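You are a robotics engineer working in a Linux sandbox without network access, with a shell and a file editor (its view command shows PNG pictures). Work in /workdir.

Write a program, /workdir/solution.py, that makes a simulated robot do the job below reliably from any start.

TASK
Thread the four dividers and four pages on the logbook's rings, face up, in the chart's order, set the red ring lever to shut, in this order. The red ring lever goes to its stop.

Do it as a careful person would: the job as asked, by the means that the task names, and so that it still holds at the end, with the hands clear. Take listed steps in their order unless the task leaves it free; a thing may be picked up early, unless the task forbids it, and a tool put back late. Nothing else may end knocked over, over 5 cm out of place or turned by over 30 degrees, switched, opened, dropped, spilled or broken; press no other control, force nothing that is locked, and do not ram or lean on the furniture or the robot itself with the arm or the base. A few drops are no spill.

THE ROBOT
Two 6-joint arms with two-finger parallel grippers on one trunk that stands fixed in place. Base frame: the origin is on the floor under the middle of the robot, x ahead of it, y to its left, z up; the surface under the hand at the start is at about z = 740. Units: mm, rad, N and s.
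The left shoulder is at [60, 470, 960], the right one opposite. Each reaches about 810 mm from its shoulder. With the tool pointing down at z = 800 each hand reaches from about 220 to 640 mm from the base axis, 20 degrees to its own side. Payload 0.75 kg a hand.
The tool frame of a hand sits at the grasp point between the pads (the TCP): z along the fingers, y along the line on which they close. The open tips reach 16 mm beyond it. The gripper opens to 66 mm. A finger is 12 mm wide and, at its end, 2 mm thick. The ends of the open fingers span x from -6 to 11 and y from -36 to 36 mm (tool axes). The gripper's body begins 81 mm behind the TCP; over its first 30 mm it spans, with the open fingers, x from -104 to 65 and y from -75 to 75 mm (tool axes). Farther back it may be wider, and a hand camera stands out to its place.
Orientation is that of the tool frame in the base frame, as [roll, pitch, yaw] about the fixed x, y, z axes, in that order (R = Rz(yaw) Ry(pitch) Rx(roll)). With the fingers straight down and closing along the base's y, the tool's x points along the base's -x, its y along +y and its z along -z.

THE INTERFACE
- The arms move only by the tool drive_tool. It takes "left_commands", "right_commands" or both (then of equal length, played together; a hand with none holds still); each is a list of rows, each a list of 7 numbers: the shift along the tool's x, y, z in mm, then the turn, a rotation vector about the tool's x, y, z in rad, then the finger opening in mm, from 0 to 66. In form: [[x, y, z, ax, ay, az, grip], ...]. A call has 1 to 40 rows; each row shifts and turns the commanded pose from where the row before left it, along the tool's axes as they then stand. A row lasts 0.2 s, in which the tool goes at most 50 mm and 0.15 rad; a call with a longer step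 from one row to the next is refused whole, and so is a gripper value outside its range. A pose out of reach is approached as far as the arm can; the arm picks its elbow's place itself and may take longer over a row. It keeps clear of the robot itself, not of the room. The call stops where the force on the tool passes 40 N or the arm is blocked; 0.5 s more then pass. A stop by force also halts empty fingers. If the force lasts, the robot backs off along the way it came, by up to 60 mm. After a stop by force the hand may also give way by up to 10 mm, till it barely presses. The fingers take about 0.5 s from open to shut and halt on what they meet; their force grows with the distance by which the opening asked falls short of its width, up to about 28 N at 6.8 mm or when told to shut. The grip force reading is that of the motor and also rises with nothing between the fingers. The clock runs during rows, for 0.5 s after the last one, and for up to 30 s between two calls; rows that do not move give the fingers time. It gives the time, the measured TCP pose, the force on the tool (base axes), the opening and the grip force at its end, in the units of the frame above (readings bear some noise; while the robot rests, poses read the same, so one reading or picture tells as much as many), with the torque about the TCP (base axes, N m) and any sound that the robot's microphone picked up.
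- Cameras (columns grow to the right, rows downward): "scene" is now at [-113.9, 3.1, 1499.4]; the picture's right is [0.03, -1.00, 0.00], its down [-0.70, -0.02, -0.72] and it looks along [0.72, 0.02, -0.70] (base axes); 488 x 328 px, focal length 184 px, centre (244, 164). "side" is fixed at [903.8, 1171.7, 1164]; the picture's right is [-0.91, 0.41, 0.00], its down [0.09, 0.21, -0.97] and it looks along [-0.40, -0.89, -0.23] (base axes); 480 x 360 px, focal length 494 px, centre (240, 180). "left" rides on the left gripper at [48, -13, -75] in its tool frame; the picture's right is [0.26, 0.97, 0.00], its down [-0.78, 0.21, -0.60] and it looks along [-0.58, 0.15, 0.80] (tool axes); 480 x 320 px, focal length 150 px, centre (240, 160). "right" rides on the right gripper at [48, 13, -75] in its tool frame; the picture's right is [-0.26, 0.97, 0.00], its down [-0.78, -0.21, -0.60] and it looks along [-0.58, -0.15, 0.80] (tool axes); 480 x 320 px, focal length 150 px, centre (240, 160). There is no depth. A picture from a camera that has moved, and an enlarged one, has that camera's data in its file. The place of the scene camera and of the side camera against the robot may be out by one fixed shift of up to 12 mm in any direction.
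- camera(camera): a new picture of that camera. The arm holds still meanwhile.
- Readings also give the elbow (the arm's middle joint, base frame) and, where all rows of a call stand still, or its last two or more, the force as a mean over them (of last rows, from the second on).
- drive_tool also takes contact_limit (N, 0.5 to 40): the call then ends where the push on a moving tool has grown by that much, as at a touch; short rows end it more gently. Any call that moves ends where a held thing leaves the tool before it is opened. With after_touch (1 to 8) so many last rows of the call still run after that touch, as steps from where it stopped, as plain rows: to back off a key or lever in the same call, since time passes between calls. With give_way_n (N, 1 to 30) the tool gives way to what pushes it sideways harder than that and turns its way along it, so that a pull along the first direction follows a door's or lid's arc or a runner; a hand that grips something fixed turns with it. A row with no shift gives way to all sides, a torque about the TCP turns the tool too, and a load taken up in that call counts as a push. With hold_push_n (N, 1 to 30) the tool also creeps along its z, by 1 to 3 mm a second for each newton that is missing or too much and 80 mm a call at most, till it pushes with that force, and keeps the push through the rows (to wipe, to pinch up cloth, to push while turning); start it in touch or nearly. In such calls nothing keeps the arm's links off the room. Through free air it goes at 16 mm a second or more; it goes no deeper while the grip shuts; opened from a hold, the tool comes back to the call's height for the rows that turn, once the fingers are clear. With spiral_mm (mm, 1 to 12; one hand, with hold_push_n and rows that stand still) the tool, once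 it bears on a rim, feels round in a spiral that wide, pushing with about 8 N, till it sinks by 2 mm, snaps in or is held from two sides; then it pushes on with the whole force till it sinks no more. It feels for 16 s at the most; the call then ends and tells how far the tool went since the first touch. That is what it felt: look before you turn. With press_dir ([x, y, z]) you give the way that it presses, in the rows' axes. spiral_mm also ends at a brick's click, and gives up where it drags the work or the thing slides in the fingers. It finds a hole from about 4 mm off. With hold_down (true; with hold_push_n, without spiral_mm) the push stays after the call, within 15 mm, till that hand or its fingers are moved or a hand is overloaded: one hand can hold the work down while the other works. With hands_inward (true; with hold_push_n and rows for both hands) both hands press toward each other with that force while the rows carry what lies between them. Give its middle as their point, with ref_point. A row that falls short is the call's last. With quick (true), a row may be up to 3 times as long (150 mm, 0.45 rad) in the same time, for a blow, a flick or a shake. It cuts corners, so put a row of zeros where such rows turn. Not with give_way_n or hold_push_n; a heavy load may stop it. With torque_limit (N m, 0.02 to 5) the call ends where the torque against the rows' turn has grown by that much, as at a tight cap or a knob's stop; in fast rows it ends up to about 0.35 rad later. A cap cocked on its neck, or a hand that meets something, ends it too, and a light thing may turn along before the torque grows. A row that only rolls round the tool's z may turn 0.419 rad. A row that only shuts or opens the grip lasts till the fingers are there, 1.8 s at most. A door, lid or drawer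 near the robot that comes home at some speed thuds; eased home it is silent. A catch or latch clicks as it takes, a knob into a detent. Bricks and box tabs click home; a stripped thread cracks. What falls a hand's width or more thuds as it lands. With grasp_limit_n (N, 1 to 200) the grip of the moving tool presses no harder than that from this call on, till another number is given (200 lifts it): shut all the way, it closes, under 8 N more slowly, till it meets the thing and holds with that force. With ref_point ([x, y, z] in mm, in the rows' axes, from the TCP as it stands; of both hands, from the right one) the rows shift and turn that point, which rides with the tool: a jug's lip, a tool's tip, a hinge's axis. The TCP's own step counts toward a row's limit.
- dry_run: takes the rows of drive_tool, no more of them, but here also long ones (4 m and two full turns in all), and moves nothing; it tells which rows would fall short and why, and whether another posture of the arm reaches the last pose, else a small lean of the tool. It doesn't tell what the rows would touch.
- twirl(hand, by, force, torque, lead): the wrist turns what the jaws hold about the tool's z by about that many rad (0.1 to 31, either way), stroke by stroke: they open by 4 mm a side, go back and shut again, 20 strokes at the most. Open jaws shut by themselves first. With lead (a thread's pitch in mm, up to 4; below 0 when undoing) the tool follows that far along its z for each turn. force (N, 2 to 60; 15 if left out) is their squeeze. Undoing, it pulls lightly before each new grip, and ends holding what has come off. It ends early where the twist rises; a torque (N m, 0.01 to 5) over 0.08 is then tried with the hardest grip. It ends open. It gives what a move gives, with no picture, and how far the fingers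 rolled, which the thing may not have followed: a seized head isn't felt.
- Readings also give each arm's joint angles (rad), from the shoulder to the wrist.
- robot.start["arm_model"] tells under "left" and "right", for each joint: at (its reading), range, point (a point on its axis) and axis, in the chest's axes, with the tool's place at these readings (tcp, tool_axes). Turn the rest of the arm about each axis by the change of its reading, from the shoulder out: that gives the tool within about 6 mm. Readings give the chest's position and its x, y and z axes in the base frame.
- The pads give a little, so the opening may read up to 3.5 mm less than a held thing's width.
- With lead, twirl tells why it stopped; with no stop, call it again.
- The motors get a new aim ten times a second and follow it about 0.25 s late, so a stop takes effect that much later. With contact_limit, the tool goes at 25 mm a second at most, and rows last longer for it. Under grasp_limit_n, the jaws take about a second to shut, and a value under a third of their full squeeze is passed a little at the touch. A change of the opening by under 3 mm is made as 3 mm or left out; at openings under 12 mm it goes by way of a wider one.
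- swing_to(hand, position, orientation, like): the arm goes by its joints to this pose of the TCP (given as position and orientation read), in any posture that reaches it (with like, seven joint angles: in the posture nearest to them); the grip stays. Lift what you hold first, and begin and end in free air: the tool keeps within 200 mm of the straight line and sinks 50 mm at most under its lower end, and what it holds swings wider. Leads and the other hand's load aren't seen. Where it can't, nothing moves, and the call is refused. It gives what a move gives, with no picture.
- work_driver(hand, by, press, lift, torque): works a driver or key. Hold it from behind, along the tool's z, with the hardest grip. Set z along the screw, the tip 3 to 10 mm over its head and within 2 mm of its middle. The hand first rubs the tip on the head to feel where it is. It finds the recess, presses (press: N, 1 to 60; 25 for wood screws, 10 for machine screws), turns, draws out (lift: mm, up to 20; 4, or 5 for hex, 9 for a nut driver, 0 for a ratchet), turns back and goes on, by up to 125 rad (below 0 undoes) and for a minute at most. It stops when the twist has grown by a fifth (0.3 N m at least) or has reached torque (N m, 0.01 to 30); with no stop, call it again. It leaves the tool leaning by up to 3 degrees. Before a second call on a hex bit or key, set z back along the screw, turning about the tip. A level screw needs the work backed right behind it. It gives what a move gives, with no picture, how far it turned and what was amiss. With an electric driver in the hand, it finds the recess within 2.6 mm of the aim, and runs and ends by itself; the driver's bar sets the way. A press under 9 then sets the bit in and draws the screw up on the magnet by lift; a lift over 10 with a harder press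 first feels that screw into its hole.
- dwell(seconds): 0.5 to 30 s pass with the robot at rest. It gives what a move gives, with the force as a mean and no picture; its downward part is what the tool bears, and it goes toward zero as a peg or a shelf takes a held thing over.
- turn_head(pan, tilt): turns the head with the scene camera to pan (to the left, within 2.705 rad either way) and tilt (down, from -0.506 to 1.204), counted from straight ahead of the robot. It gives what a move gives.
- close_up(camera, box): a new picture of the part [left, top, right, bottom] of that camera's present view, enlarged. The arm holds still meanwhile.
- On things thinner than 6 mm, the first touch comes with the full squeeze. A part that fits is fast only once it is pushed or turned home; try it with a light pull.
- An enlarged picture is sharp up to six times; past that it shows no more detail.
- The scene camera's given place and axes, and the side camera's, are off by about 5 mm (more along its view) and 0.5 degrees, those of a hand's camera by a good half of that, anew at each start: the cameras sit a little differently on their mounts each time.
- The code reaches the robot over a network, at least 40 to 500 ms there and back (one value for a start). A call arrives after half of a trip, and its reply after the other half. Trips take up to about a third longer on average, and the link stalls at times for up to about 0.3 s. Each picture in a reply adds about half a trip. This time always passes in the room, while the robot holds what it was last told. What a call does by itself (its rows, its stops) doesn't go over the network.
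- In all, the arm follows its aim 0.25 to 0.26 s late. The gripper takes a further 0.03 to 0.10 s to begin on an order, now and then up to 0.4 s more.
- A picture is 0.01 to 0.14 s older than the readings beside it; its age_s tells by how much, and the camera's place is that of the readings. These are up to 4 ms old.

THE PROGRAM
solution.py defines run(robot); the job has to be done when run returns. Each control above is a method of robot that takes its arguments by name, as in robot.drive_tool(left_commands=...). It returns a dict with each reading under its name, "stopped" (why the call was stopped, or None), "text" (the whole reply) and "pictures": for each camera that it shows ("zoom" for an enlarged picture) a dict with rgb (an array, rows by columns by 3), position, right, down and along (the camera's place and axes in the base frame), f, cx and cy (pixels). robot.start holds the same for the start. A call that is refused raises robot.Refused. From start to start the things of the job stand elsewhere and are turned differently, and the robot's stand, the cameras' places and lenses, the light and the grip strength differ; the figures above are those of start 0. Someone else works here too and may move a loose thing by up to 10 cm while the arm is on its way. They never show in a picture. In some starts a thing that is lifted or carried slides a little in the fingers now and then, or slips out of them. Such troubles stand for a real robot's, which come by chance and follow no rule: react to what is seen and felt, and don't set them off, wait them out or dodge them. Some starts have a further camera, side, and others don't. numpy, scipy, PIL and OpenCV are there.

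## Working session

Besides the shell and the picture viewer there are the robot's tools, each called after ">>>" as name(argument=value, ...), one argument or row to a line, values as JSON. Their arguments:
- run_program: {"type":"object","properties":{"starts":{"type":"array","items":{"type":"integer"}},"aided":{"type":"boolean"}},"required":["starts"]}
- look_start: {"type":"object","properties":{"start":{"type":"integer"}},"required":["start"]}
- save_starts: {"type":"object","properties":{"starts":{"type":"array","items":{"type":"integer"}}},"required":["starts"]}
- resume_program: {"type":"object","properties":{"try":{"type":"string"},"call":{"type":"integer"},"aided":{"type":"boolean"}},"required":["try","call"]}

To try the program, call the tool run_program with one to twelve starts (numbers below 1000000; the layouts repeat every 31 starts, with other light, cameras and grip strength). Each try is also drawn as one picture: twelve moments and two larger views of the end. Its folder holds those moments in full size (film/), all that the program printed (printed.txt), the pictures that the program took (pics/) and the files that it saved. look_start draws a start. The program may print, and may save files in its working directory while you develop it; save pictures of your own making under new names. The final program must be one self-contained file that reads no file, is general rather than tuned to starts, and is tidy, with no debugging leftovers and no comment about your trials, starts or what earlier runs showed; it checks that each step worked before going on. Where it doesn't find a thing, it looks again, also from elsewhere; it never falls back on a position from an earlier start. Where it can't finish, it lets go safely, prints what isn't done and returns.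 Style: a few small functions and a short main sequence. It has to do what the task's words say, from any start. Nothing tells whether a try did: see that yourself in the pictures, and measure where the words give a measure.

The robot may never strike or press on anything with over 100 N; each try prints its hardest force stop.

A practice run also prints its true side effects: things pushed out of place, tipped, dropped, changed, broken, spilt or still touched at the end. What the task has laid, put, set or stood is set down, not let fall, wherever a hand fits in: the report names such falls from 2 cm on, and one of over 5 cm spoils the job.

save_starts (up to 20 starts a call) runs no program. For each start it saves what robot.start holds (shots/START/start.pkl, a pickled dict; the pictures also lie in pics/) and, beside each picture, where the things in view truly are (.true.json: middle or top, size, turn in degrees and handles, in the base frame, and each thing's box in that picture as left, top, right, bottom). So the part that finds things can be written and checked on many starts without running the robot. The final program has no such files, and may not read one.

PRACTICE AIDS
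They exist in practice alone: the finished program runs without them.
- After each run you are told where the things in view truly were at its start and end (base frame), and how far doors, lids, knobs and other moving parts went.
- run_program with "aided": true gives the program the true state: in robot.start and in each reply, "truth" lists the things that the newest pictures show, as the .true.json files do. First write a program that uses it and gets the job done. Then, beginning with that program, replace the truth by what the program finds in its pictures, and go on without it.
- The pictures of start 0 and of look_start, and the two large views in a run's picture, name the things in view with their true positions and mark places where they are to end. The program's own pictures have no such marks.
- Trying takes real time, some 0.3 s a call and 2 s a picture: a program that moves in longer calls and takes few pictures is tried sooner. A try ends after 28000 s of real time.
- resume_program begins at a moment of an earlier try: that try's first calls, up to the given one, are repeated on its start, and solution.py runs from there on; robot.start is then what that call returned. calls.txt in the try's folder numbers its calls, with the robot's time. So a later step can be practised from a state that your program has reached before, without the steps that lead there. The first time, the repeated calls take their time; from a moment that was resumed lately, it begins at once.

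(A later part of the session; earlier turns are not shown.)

View /tmp/b.png

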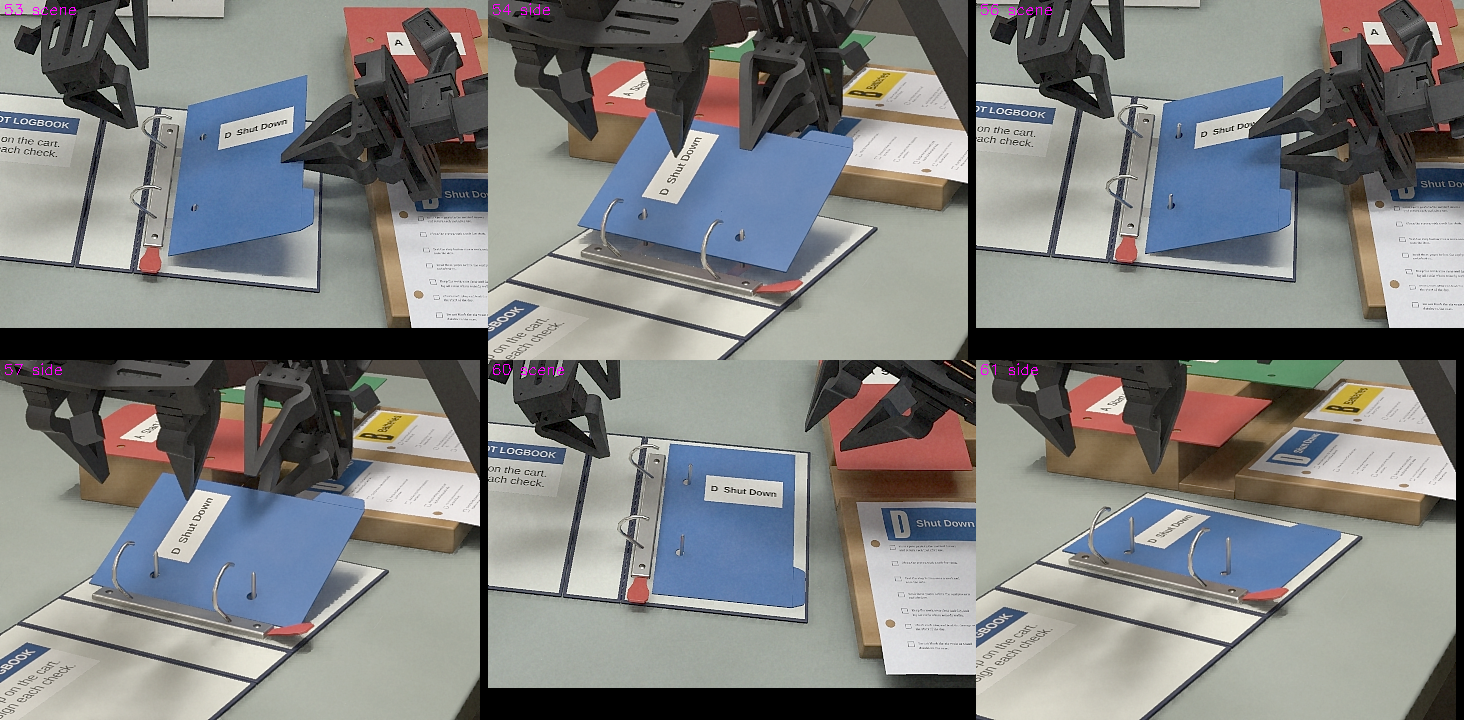

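View /tmp/a.png

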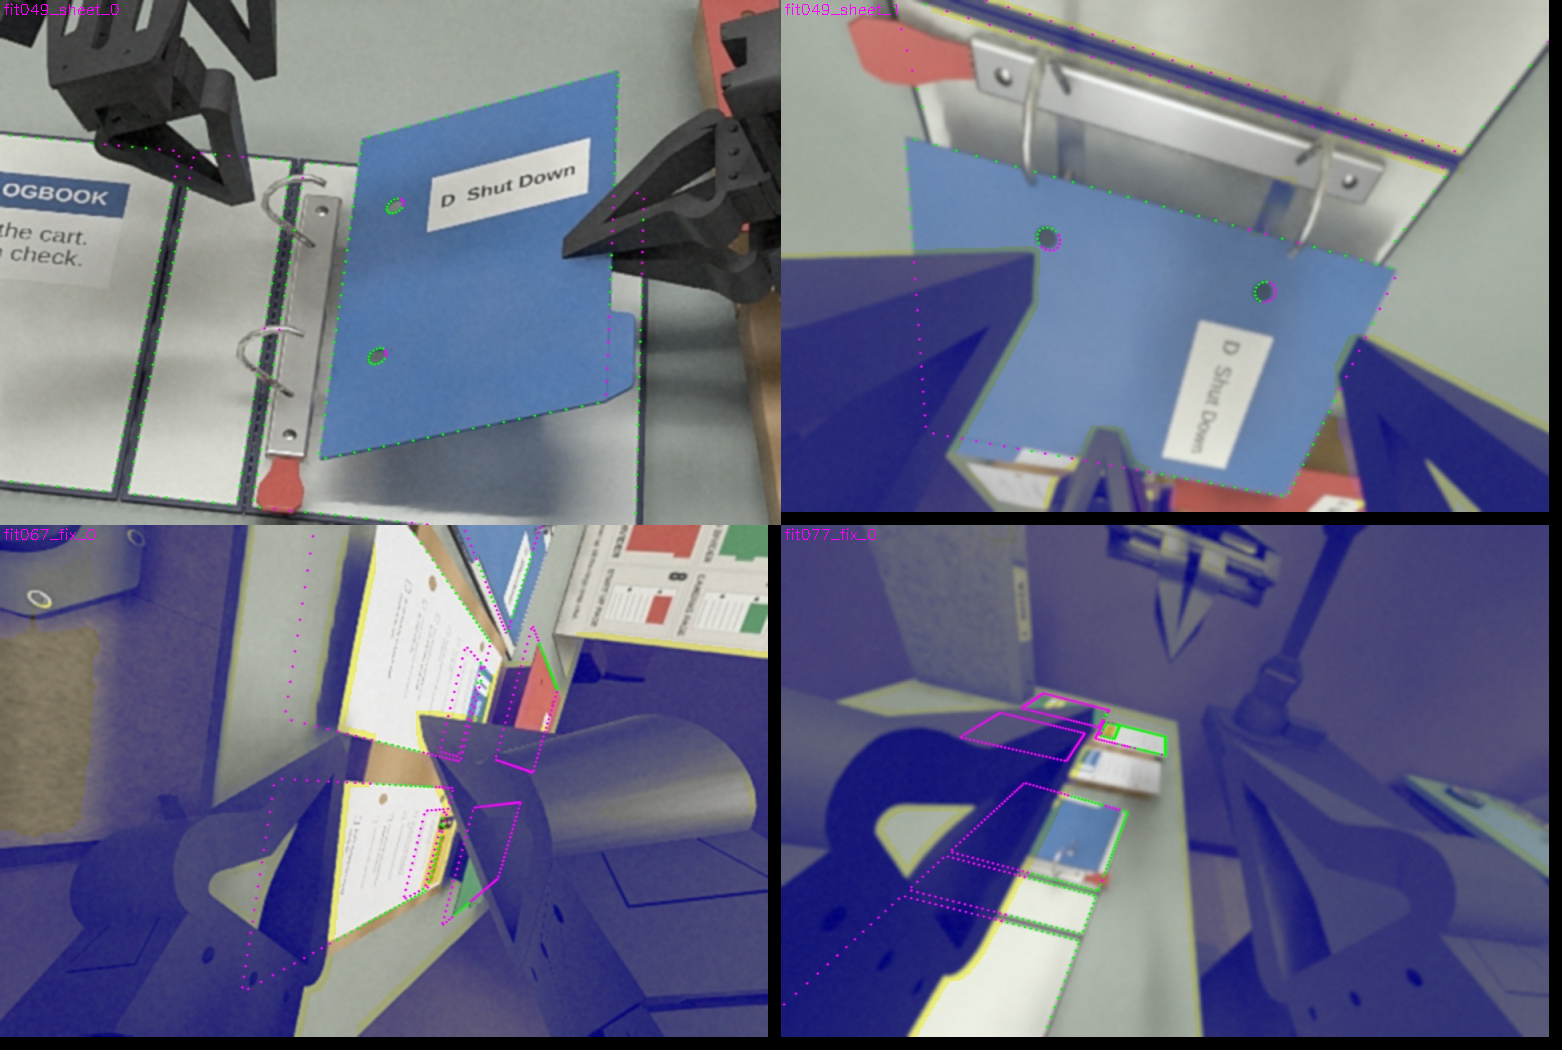

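```bash
cd /workdir && ls . dev src && wc -l src/* dev/*.py && cat src/a_base.py src/b_arm.py
```

```text
.:
__pycache__
dev
pics
runs
shots
solution.py
src
start0

dev:
dims.py
e1.py
e2.py
e3.py
e4.py
e5.py
e6.py
e7.py
e8.py
e9.py
fing.py
geo.py
grasp.py
handfit.py
harness.py
lib0.py
lib1.py
load.py
mk.sh
mont.py
moved.py
ov.py
plot.py
v.py
vis0.py

src:
a_base.py
b_arm.py
c_see.py
d_room.py
e_job.py
  206 src/a_base.py
  169 src/b_arm.py
  170 src/c_see.py
   37 src/d_room.py
  173 src/e_job.py
   34 dev/dims.py
   21 dev/e1.py
   27 dev/e2.py
   33 dev/e3.py
   37 dev/e4.py
   21 dev/e5.py
   13 dev/e6.py
   16 dev/e7.py
   12 dev/e8.py
   13 dev/e9.py
   38 dev/fing.py
   17 dev/geo.py
   18 dev/grasp.py
   38 dev/handfit.py
   58 dev/harness.py
   80 dev/lib0.py
   38 dev/lib1.py
    9 dev/load.py
   12 dev/mont.py
   10 dev/moved.py
   24 dev/ov.py
   10 dev/plot.py
   13 dev/v.py
   72 dev/vis0.py
 1419 total
"""File four dividers and four pages on the logbook's rings, then shut the rings.

Units are mm and rad, poses are 4 x 4 matrices. A sheet's frame has its origin between
its two holes, x toward its heading and z out of its face; the binder's frame lies
likewise between its two posts. The world frame is the base frame as the scene camera
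sees it; each arm is calibrated against that by its own camera.
"""
import cv2
import numpy as np
from numpy.linalg import inv, norm
from scipy.optimize import least_squares
from scipy.spatial.transform import Rotation

TABLE = 740.0
LEVEL = {"binder": TABLE + 2.6, "page": TABLE + 21.7, "divider": TABLE + 47.0}
COLOURS = ("red", "yellow", "green", "blue")
TINT = {"white": (0, .3, .7), "dark": (-.3, -.4, -.3), "red": (1, -1, 0),
        "yellow": (0, 1, -1), "green": (-1, 1, 0), "blue": (-1, 0, 1)}
TIP = np.array([3.0, 0.0, 16.0])  # where the fingertips meet, in the tool frame


class Trouble(Exception):
    """A step did not work."""


# ---------------------------------------------------------------- geometry

def turn(vector):
    return cv2.Rodrigues(np.array(vector, float))[0]


def turn_vector(matrix):
    return Rotation.from_matrix(matrix[:3, :3]).as_rotvec()


def frame(place=(0, 0, 0), axes=np.eye(3)):
    pose = np.eye(4)
    pose[:3, :3], pose[:3, 3] = axes, place
    return pose


def step(twist):
    return frame(twist[:3], turn(twist[3:6]))


def twist_of(pose):
    return np.r_[pose[:3, 3], turn_vector(pose)]


def flat(x, y, yaw, z=0.0):
    return frame((x, y, z), turn([0, 0, yaw]))


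def put(pose, points):
    return np.asarray(points, float) @ pose[:3, :3].T + pose[:3, 3]


def yaw_of(pose):
    return np.arctan2(pose[1, 0], pose[0, 0])


def grid(*spans):
    return np.stack(np.meshgrid(*[np.linspace(*span) for span in spans]), -1).reshape(-1, len(spans))


def tool_at(tip, heading, pitch, roll):
    """The tool pose with the fingertips at tip. Angles are in degrees; at a roll of 0
    the tool's y points up, at 180 down, and at 90 its x points up."""
    heading, pitch, roll = np.radians([heading, pitch, roll])
    level = np.array([[0, 0, 1], [1, 0, 0], [0, 1, 0]], float)
    axes = turn([0, 0, heading]) @ turn([0, pitch, 0]) @ level @ turn([0, 0, roll])
    return frame(tip, axes) @ frame(-TIP)


# ---------------------------------------------------------------- fitting outlines to pictures

class View:
    """A picture and its camera. Pixels that are not free are left out of every fit."""

    def __init__(self, picture):
        axes = np.column_stack([picture[key] for key in ("right", "down", "along")])
        self.pose = frame(picture["position"], Rotation.from_matrix(axes).as_matrix())
        self.f, self.centre = picture["f"], np.array([picture["cx"], picture["cy"]])
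        self.rgb = cv2.GaussianBlur(picture["rgb"].astype(np.float32), (0, 0), .7)
        self.size = np.array(self.rgb.shape[1::-1])
        self.free = np.ones(self.rgb.shape[:2], np.float32)

    def pixel(self, points, pose=None):
        pose = self.pose if pose is None else pose
        local = (np.asarray(points, float) - pose[:3, 3]) @ pose[:3, :3]
        return self.centre + self.f * local[..., :2] / np.maximum(local[..., 2:], .01)

    def ray(self, pixels):
        plane = (np.asarray(pixels, float) - self.centre) / self.f
        return np.insert(plane, 2, 1, axis=-1) @ self.pose[:3, :3].T

    def on_level(self, pixels, z):
        ray = self.ray(pixels)
        return self.pose[:3, 3] + ray * (z - self.pose[2, 3]) / ray[..., 2:]


def sample(image, pixels):
    """The image's values at a 2-d grid of pixel places; zero outside it."""
    at = (np.clip(pixels, -99, 9999) - .5).astype(np.float32)
    return cv2.remap(image, at[..., 0], at[..., 1], cv2.INTER_LINEAR)


def edge_line(corners, tint, gap=6.0):
    """Rows of (point, tangent, tint) along a line that has this tint on its left."""
    corners = np.array([(*corner, 0)[:3] for corner in corners], float)
    rows = []
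    for a, b in zip(corners, corners[1:]):
        count = max(1, int(norm(b - a) / gap))
        rows += [np.r_[a + (b - a) * (k + .5) / count, (b - a) / norm(b - a), TINT[tint]]
                 for k in range(count)]
    return np.array(rows)


def edge_box(x0, x1, y0, y1, tint, gap=6.0):
    return edge_line([(x0, y0), (x1, y0), (x1, y1), (x0, y1), (x0, y0)], tint, gap)


def placed(pose, edges):
    return np.c_[put(pose, edges[:, :3]), edges[:, 3:6] @ pose[:3, :3].T, edges[:, 6:]]


def ranked(view, poses, edges):
    """The indices of these camera poses, those at which the edges show best first."""
    scores = []
    for some in np.array_split(poses, len(poses) // 2000 + 1):
        at, ahead = (view.pixel((points - some[:, None, :3, 3]) @ some[:, :3, :3], np.eye(4))
                     for points in (edges[:, :3], edges[:, :3] + edges[:, 3:6]))
        length = norm(ahead - at, axis=2, keepdims=True) + 1e-9
        across = 3 * (ahead - at)[..., ::-1] * [-1, 1] / length
        drop = ((sample(view.rgb, at - across) - sample(view.rgb, at + across)) * edges[:, 6:]).sum(2)
        free = sample(view.free, at - across) * sample(view.free, at + across)
        scores.append((np.clip(drop, -40, 40) * free * np.minimum(length[..., 0], .2)).sum(1))
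    return np.argsort(-np.concatenate(scores))


def match_edges(view, pose, edges, reach):
    """Seek each edge point's step within reach pixels: (found, pixel, normal, in view)."""
    at = view.pixel(edges[:, :3], pose)
    along = view.pixel(edges[:, :3] + .2 * edges[:, 3:6], pose) - at
    along /= norm(along, axis=1, keepdims=True) + 1e-9
    normal = along[:, ::-1] * [-1, 1]
    offsets = np.arange(-reach - 1, reach + 1.1, .5)
    grid = at[:, None] + offsets[:, None] * normal[:, None]
    colour = sum(sample(view.rgb, grid + k * along[:, None]) for k in (-1, 0, 1)) / 3
    tint = (colour * edges[:, None, 6:]).sum(2)
    free = sample(view.free, grid) > .99
    drop = tint[:, :-2] - tint[:, 2:]
    before, here, after = drop[:, :-2], drop[:, 1:-1], drop[:, 2:]
    peak = (here >= before) & (here > after) & (here > 4) & free[:, :-4] & free[:, 4:]
    offsets = offsets[2:-2]
    best = np.arange(len(at)), (here * peak * np.exp(-.5 * (offsets / (reach + 1)) ** 2)).argmax(1)
    bend = np.minimum(before[best] - 2 * here[best] + after[best], -1e-6)
    offset = offsets[best[1]] + .25 * (before[best] - after[best]) / bend
    return peak[best], at + offset[:, None] * normal, normal, free[:, free.shape[1] // 2]


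class Fit:
    """Fit numbers x so that model(x), a list of (view, camera pose, edges), lies on the pictures."""

    def __init__(self, model, guess, spread, reaches=(10, 7, 4, 2, 2)):
        guess, spread = np.array(guess, float), np.array(spread, float)
        self.x = guess.copy()
        for reach in reaches:
            matches = [match_edges(*part, reach) for part in model(self.x)]

            def misfit(x):
                return np.concatenate([
                    ((view.pixel(edges[ok, :3], pose) - pixel[ok]) * normal[ok]).sum(1)
                    for (view, pose, edges), (ok, pixel, normal, _) in zip(model(x), matches)])

            now = misfit(self.x)
            slopes = np.column_stack([(misfit(self.x + d / 1e3) - now) * 1e3 for d in np.diag(spread)])
            change = np.zeros(len(guess))
            for scale in np.geomspace(1.5 * reach, max(.8, reach / 3), 6):
                weight = (1 + ((now + slopes @ change) / scale) ** 2) ** -2 / (.3 + reach / 4) ** 2
                firmness = slopes.T @ (slopes * weight[:, None]) + np.eye(len(guess))
                change = -np.linalg.solve(firmness, slopes.T @ (weight * now) + (self.x - guess) / spread)
            self.x = self.x + change * spread
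        self.seen = np.concatenate([match[3] for match in matches])
        self.hit = np.concatenate([match[0] for match in matches])
        self.hit[self.hit] = abs(misfit(self.x)) < 1.2
        self.share = (self.hit & self.seen).sum() / max(self.seen.sum(), 1)
        self.covariance = inv(firmness) * np.outer(spread, spread)


def outline_of(kind, colour):
    if kind == "page":
        return np.r_[edge_box(-85.5, 85.5, -98, 10, "white"), edge_box(44, 79.5, -94, -11, colour)]
    if kind == "divider":
        return edge_box(-85.5, 85.5, -98, 20, colour)
    return np.concatenate([edge_box(-92, 92, *span, "white")
                           for span in ((-107.2, 42.8), (49, 92.5), (99, 247))])


BINDER = ("binder", "white")
SHEETS = [(kind, colour) for kind in ("divider", "page") for colour in COLOURS]
OUTLINE = {thing: outline_of(*thing) for thing in SHEETS + [BINDER]}


HOLES = np.array([(-40.0, 0, 0), (40.0, 0, 0)])
POSTS = HOLES + (0, 0, 30)  # their tips

# ---------------------------------------------------------------- the arms

def finger_outline(opening):
    lines = []
    for s in (1, -1):
        y = opening / 2
        back = [(14.85, s * (y + 17.6), -19), (7.8, s * (y + 2.1), 16)]
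        pad = [(7.8, s * y, 16), (-1.95, s * y, 16), (-20.4, s * (y + 5.1), -34)]
        lines += [edge_line(line[::s], "dark", 1.7) for line in (back, pad)]
    return np.concatenate(lines)


class Arm:
    """One arm. Its readings are off by some degrees, so it is steered through a model of
    those errors that is fitted anew whenever its camera has found where the hand truly is."""

    JOINTS = [0, 1, 3, 4, 5, 6]
    # joint offsets, joint sag per N m, shift and turn of the base, shift and turn of the tool
    SPREAD = np.repeat([.05, .01, 5, .005, 2.5, .005], [6, 6, 3, 3, 3, 3])

    def __init__(self, robot, side):
        self.robot, self.side, self.sign = robot, side, 1 if side == "left" else -1
        start, model = robot.start, robot.start["arm_model"][side]
        chest = frame(start["chest position"])
        self.points = put(chest, model["point"])[self.JOINTS]
        self.axes = np.array(model["axis"])[self.JOINTS]
        self.axes /= norm(self.axes, axis=1, keepdims=True)
        self.zero = np.array(model["at"])[self.JOINTS]
        self.limits = np.array(model["range"])[self.JOINTS].T + [[.03], [-.03]]
        axes = Rotation.from_matrix(np.array(model["tool_axes"]).T).as_matrix()
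        self.home = chest @ frame(model["tcp"], axes)
        self.errors, self.fixes = np.zeros(len(self.SPREAD)), []
        self.slack = np.array([[3, 22, 5, 6, 8, 3], [3, 8, 5, 1, 0, 3]]) / 1e3
        self.opening = 66.0
        self.note(start)
        self.aim = self.reading
        view = self.whole = View(start["pictures"][side])
        mount, fingers = inv(self.reading) @ view.pose, finger_outline(self.width)
        fit = Fit(lambda x: [(view, frame(x) @ mount, fingers)], [0] * 3, [3] * 3, (14, 10, 7, 4, 2, 2))
        self.mount = frame(fit.x) @ mount

    def note(self, reply):
        value = {key[len(self.side) + 1:]: reply[key] for key in reply if key.startswith(self.side)}
        self.reading = frame(value["position"], Rotation.from_euler("xyz", value["orientation"]).as_matrix())
        self.q = self.solve(self.reading, np.array(value["joint angles"])[self.JOINTS], true=False)[0]
        self.width, self.force = value["width"], np.array(value["force"])

    def chain(self, q):
        """The tool's pose as it would be read, and each joint's point and axis."""
        pose, points, axes = np.eye(4), [], []
        for point, axis, angle in zip(self.points, self.axes, q - self.zero):
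            points.append(pose[:3, :3] @ point + pose[:3, 3])
            axes.append(pose[:3, :3] @ axis)
            bend = turn(axis * angle)
            pose = pose @ frame(point - bend @ point, bend)
        return pose @ self.home, np.array(points), np.array(axes)

    def loads(self, q):
        """Roughly the torque of the arm's weight on each joint, in N m."""
        pose, points, axes = self.chain(q)
        weights = ((points[2], 8, 2), (points[4], 7, 3), (put(pose, (-10, 0, -110)), 10, 6))
        torque = np.zeros(6)
        for centre, weight, count in weights:
            lever = (centre - points) / 1e3
            torque[:count] += (weight * (axes[:, 1] * lever[:, 0] - axes[:, 0] * lever[:, 1]))[:count]
        return torque

    def true_at(self, q, errors=None, loads=None):
        errors = self.errors if errors is None else errors
        loads = self.loads(q) if loads is None else loads
        return step(errors[12:18]) @ self.chain(q + errors[:6] + errors[6:12] * loads)[0] @ step(errors[18:])

    @property
    def pose(self):
        return self.true_at(self.q)

    def learn(self, pose):
        """Take in that the tool is truly at this pose now. The newest fix counts most."""
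        self.fixes = [fix for fix in self.fixes if norm(fix[0] - self.q) > .1][-14:]
        self.fixes.append((self.q, self.loads(self.q), inv(pose)))

        def misfit(x):
            off = np.array([twist_of(back @ self.true_at(q, x * self.SPREAD, loads))
                            for q, loads, back in self.fixes]) / np.repeat([1.0, .005], 3)
            off[-1] *= 5
            return np.r_[off.ravel(), x]

        self.errors = least_squares(misfit, self.errors / self.SPREAD, max_nfev=4).x * self.SPREAD

    def solve(self, goal, q, true=True):
        """Joint readings near q that bring the tool to the goal, and by how much they miss it."""
        for _ in range(40):
            pose, points, axes = self.chain(q)
            pose = self.true_at(q) if true else pose
            miss = np.r_[goal[:3, 3] - pose[:3, 3], 200 * turn_vector(goal[:3, :3] @ pose[:3, :3].T)]
            if norm(miss) < .02:
                break
            slopes = np.r_[np.cross(axes, pose[:3, 3] - points).T, 200 * axes.T]
            change = np.linalg.solve(slopes.T @ slopes + 25 * np.eye(6), slopes.T @ miss)
            q = np.clip(q + change * min(1, .4 / abs(change).max()), *self.limits)
        return q, norm(miss)

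    def posture(self, goal):
        """Joint readings for the goal with the wrist bent the way it is at the start, or None."""
        for roll in (0, 1.5, -1.5):
            q, miss = self.solve(goal, np.array([.4, .3, 1.8, roll, 1, -roll]))
            if miss < .5 and q[4] > .15 and q[2] > .45:
                return q
        return None

    def rows(self, postures):
        aims = [self.aim] + [self.chain(q)[0] for q in postures]
        self.aim = aims[-1]
        return [[*twist_of(inv(a) @ b).tolist(), float(self.opening)] for a, b in zip(aims, aims[1:])]

    def play(self, postures, **options):
        rows = self.rows(postures)
        for first in range(0, len(rows), 40):
            reply = self.robot.drive_tool(**{self.side + "_commands": rows[first:first + 40]}, **options)
            self.note(reply)
            if reply["stopped"]:
                self.aim = self.reading
                raise Trouble(f"the {self.side} arm was stopped: {reply['stopped']}")

    def aimed(self):
        return self.solve(self.aim, self.q, true=False)[0]

    def swing(self, goal):
        """Go to the goal by the joints."""
        first, last = self.aimed(), self.posture(goal)
        if last is None:
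            raise Trouble(f"a pose is out of the {self.side} arm's reach")
        way = [self.chain(q)[0] for q in np.linspace(first, last, 9)]
        steps = np.array([twist_of(inv(a) @ b) for a, b in zip(way, way[1:])])
        count = 8 * max(norm(steps[:, :3], axis=1).max() / 42, norm(steps[:, 3:], axis=1).max() / .13)
        self.play(np.linspace(first, last, int(count) + 2)[1:])

    def go(self, *goals, pace=30, **options):
        """Go straight through the goals, by pace mm a row."""
        postures = [self.aimed()]
        for goal in goals:
            pose = self.true_at(postures[-1])
            twist = twist_of(inv(pose) @ goal)
            count = int(max(norm(twist[:3]) / pace, norm(twist[3:]) / min(.12, pace / 200))) + 1
            for share in np.linspace(0, 1, count + 1)[1:]:
                q, miss = self.solve(pose @ step(twist * share), postures[-1])
                if miss > 1:
                    raise Trouble(f"a way is out of the {self.side} arm's reach")
                postures.append(q)
        self.play(postures[1:], **options)

    def settle(self, goal, within=.7, tries=4):
        """Bring the tool the last millimetres to the goal: aim each joint past its place
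        by the slack that friction leaves it, then back."""
        for _ in range(tries):
            target = self.solve(goal, self.q)[0]
            need = target - self.q
            off = twist_of(inv(goal) @ self.pose)
            if max(norm(off[:3]), 80 * norm(off[3:])) < within:
                return
            way = np.sign(need) * (abs(need) > .0012)
            index = (way > 0).astype(int), np.arange(6)
            self.play([target + way * self.slack[index]] * 3 + [target + (self.slack[1] - self.slack[0]) / 2])
            self.slack[index] = np.clip(self.slack[index] + .5 * way * (target - self.q), -.01, .035)

    def jaws(self, opening, **options):
        self.opening = opening
        self.play([self.aimed()] * 2, **options)
```

```bash
cd /workdir && cat src/c_see.py
```

```text
# ---------------------------------------------------------------- seeing

# hue, its play and the least saturation
HUES = {"red": (4, 13, .4), "yellow": (49, 10, .55), "green": (132, 30, .27), "blue": (217, 25, .3)}


def blobs(view, colour):
    hue, richness, light = cv2.split(cv2.cvtColor(view.rgb / 255, cv2.COLOR_RGB2HSV))
    middle, play, least = HUES[colour]
    mask = (abs((hue - middle + 180) % 360 - 180) < play) & (richness > least) & (light > .15) & (view.free > 0)
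    mask = cv2.morphologyEx(mask.astype(np.uint8), cv2.MORPH_CLOSE, np.ones((3, 3)))
    found = cv2.findContours(mask, cv2.RETR_EXTERNAL, cv2.CHAIN_APPROX_NONE)[0]
    return [blob[:, 0] for blob in sorted(found, key=cv2.contourArea, reverse=True) if len(blob) > 15]


def box_around(view, point, zoom):
    half = view.size / zoom / 2
    middle = np.clip(view.pixel(point), half, view.size - half)
    return np.r_[middle - half, middle + half].tolist()


class Scene:
    """The scene camera, and the places of the things as it has seen them."""

    def __init__(self, robot):
        self.robot, self.correction, self.places = robot, np.eye(4), {}
        robot.turn_head(pan=0, tilt=.87)
        self.whole = View(robot.camera(camera="scene")["pictures"]["scene"])

    def view(self, point, zoom):
        view = View(self.robot.close_up(camera="scene", box=box_around(self.whole, point, zoom))["pictures"]["zoom"])
        view.pose = view.pose @ self.correction
        return view

    def edges(self):
        return np.concatenate([placed(pose, OUTLINE[thing]) for thing, pose in self.places.items()])

    @staticmethod
    def fit_lying(view, thing, guess):
        fit = Fit(lambda x: [(view, view.pose, placed(guess @ flat(*x), OUTLINE[thing]))],
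                  [0] * 3, (15, 15, .15), (14, 10, 7, 4, 2, 2))
        tints = np.unique(OUTLINE[thing][:, 6:], axis=0, return_inverse=True)[1].ravel()
        return (np.bincount(tints, fit.hit) / np.bincount(tints)).min(), guess @ flat(*fit.x)

    def check(self, thing, guess):
        """The thing's pose if it lies near the guess, else None; and the picture."""
        view = self.view(put(guess, OUTLINE[thing][:, :3].mean(0)), 5)
        share, pose = self.fit_lying(view, thing, guess)
        0 and debug("check", thing, round(share, 2), twist_of(inv(guess) @ pose)[[0, 1, 5]] * [1, 1, 57], show=[(view, view.pose, placed(pose, OUTLINE[thing]))])
        return (pose if share > .45 else None), view

    def find(self, thing, overview):
        guesses = np.tile(flat(0, 0, 0, LEVEL[thing[0]]), (41 * 101 * 13, 1, 1))
        spots = grid((220, 700, 41), (-600, 600, 101), (-.6, .6, 13))
        guesses[:, :2, 3], guesses[:, :3, :3] = spots[:, :2], Rotation.from_rotvec(spots * (0, 0, 1)).as_matrix()
        ranks = ranked(overview, inv(guesses) @ overview.pose, OUTLINE[thing][::4])
        fits = [self.fit_lying(overview, thing, guess) for guess in guesses[ranks[:6]]]
        for _, guess in sorted(fits, key=lambda fit: -fit[0])[:2]:
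            pose, view = self.check(thing, guess)
            if pose is not None:
                self.places[thing] = pose
                return view
        raise Trouble(f"the {thing[1]} {thing[0]} is not to be seen")

    def overview(self):
        return self.view((430, 0, TABLE), 1.5)

    def survey(self):
        """Find everything, and true up the camera by the things' known sizes and heights."""
        overview, things = self.overview(), SHEETS + [BINDER]
        views = [self.find(thing, overview) for thing in things]

        def poses(x):
            return {thing: self.places[thing] @ flat(*move) for thing, move in zip(things, x[6:].reshape(-1, 3))}

        fit = Fit(lambda x: [(view, view.pose @ step(x), placed(pose, OUTLINE[thing]))
                             for view, (thing, pose) in zip(views, poses(x).items())],
                  [0] * 33, [7] * 3 + [.008] * 3 + [30, 30, .1] * 9, (5, 3, 2, 2))
        self.places, self.correction = poses(fit.x), self.correction @ step(fit.x)
        debug("survey", fit.x[:6] * [1, 1, 1, 57, 57, 57], fit.share)

    def read_chart(self):
        """The chart shows two rows of four: dividers in full colour, pages by their headers."""
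        view = self.view((780, 30, TABLE + 130), 2.2)
        for thing, pose in self.places.items():
            cv2.fillConvexPoly(view.free, cv2.convexHull(view.pixel(put(pose, OUTLINE[thing][:, :3])).astype(np.int32)), 0)
        paper = (view.rgb.min(2) > .75 * view.rgb.max(2)) & (view.rgb.min(2) > 90)
        spots = {}
        for colour in COLOURS:
            drawn = []
            for blob in blobs(view, colour):
                inside = cv2.fillConvexPoly(np.zeros(paper.shape, np.uint8), cv2.convexHull(blob), 1)
                around = cv2.dilate(inside, np.ones((9, 9))) > cv2.dilate(inside, np.ones((5, 5)))
                if paper[around].mean() > .85 and view.free[around].all():
                    drawn.append((blob[:, 0].mean(), blob[:, 1].min()))
            spots.update(zip((("divider", colour), ("page", colour)), drawn))
        if len(spots) < len(SHEETS):
            raise Trouble("the chart cannot be read")
        rows = sorted(spots, key=lambda thing: spots[thing][1])
        return sorted(rows[:4], key=spots.get) + sorted(rows[4:], key=spots.get)


def hand_view(arm, box=None):
    """A picture from the hand's camera, with the black fingers left out."""
    if box is None:
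        view = View(arm.robot.camera(camera=arm.side)["pictures"][arm.side])
    else:
        view = View(arm.robot.close_up(camera=arm.side, box=box)["pictures"]["zoom"])
    view.pose = arm.pose @ arm.mount
    dark = cv2.morphologyEx((view.rgb.max(2) < 75).astype(np.uint8), cv2.MORPH_OPEN, np.ones((7, 7)))
    view.free = 1 - cv2.dilate(dark, np.ones((9, 9))).astype(np.float32)
    return view


def fix_hand(arm, edges):
    """Find where the hand truly is from these edges of things whose places are known."""
    view = hand_view(arm)
    span, wrist = .07 if arm.fixes else .16, frame(put(arm.pose, (0, 0, -200)))
    guesses = wrist @ [frame(axes=turn(way)) for way in grid(*[(-span, span, 11)] * 3)] @ inv(wrist) @ view.pose
    guesses = guesses[ranked(view, guesses, edges[::2])[:3]]
    fits = [(Fit(lambda x: [(view, guess @ step(x), edges)], [0] * 6, [15] * 3 + [.1] * 3,
                 (10, 8, 5, 3, 2, 2)), guess) for guess in guesses]
    fit, guess = max(fits, key=lambda pair: pair[0].hit.sum())
    pose = guess @ step(fit.x) @ inv(arm.mount)
    debug("fix", arm.side, twist_of(inv(arm.pose) @ pose) * [1, 1, 1, 57, 57, 57], fit.hit.sum(), fit.seen.sum(), show=[(view, guess @ step(fit.x), edges)])
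    if fit.share > .5 and fit.hit.sum() > 60:
        arm.learn(pose)
        return True
    return False


class HeldSheet:
    """A sheet in the right hand, followed by the scene camera and the left hand's camera."""

    def __init__(self, thing, held):
        self.thing, self.held, self.bend = thing, held, np.zeros(4)
        round_ = np.linspace(0, -2 * np.pi, 17)
        self.hole = edge_line(4 * np.c_[np.cos(round_), np.sin(round_)], "white" if thing[0] == "page" else thing[1])

    @staticmethod
    def bent(rows, bend):
        u, v = rows[:, 0] / 85, (rows[:, 1] + 44) / 54
        return rows + np.outer(np.c_[u * u, u * v, v * v, u * u * v] @ bend, np.arange(rows.shape[1]) == 2)

    def find_holes(self, scene, arm, watcher):
        """Where the two holes are. The binder's place is brought up to date as well."""
        binder, pose = scene.places[BINDER], arm.pose @ self.held
        watcher.whole.pose = watcher.pose @ watcher.mount
        views = [scene.view(put(binder, (10, 0, 30)), 6),
                 hand_view(watcher, box_around(watcher.whole, put(binder, (0, 0, 30)), 2))]
        hidden = [cv2.convexHull(view.pixel(put(pose, OUTLINE[self.thing][:, :3])).astype(np.float32)) for view in views]
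        rims = [OUTLINE[BINDER][[cv2.pointPolygonTest(hull, tuple(at), True) < -8
                                 for at in view.pixel(put(binder, OUTLINE[BINDER][:, :3]))]]
                for view, hull in zip(views, hidden)]
        fit = Fit(lambda x: [(view, view.pose @ step(x[3:] * k), placed(binder @ flat(*x[:3]), rim))
                             for k, (view, rim) in enumerate(zip(views, rims))],
                  [0] * 9, [5, 5, .05] + [1] * 3 + [.005] * 3, (7, 4, 2, 2))
        scene.places[BINDER], views[1].pose = binder @ flat(*fit.x[:3]), views[1].pose @ step(fit.x[3:])
        f0 = fit
        give = 4 if self.thing[0] == "page" else .01
        fit = Fit(lambda x: [(view, view.pose, placed(pose @ step(x), self.bent(OUTLINE[self.thing], x[6:]))) for view in views],
                  np.r_[np.zeros(6), self.bend], [6] * 3 + [.08] * 3 + [give] * 4, (20, 14, 9, 5, 3, 2))
        pose, self.bend = pose @ step(fit.x), fit.x[6:]
        self.held = inv(arm.pose) @ pose
        fits = [Fit(lambda x: [(view, view.pose, placed(pose @ frame(x), self.hole)) for view in views],
                    middle, [2] * 3, (4, 3, 2)) for middle in self.bent(HOLES, self.bend)]
        debug("sheet", f0.x[:6], round(f0.share, 2), '|', fit.x * np.repeat([1, 57, 1], [3, 3, 4]), round(fit.share, 2), ([f.x for f in fits] - self.bent(HOLES, self.bend)).ravel(), [int(f.hit.sum()) for f in fits],
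              show=[(v, v.pose, np.concatenate([placed(scene.places[BINDER], rim), placed(pose, self.bent(OUTLINE[self.thing], self.bend))] + [placed(pose @ frame(f.x), self.hole) for f in fits])) for v, rim in zip(views, rims)])
        return put(pose, [fit.x for fit in fits])
```

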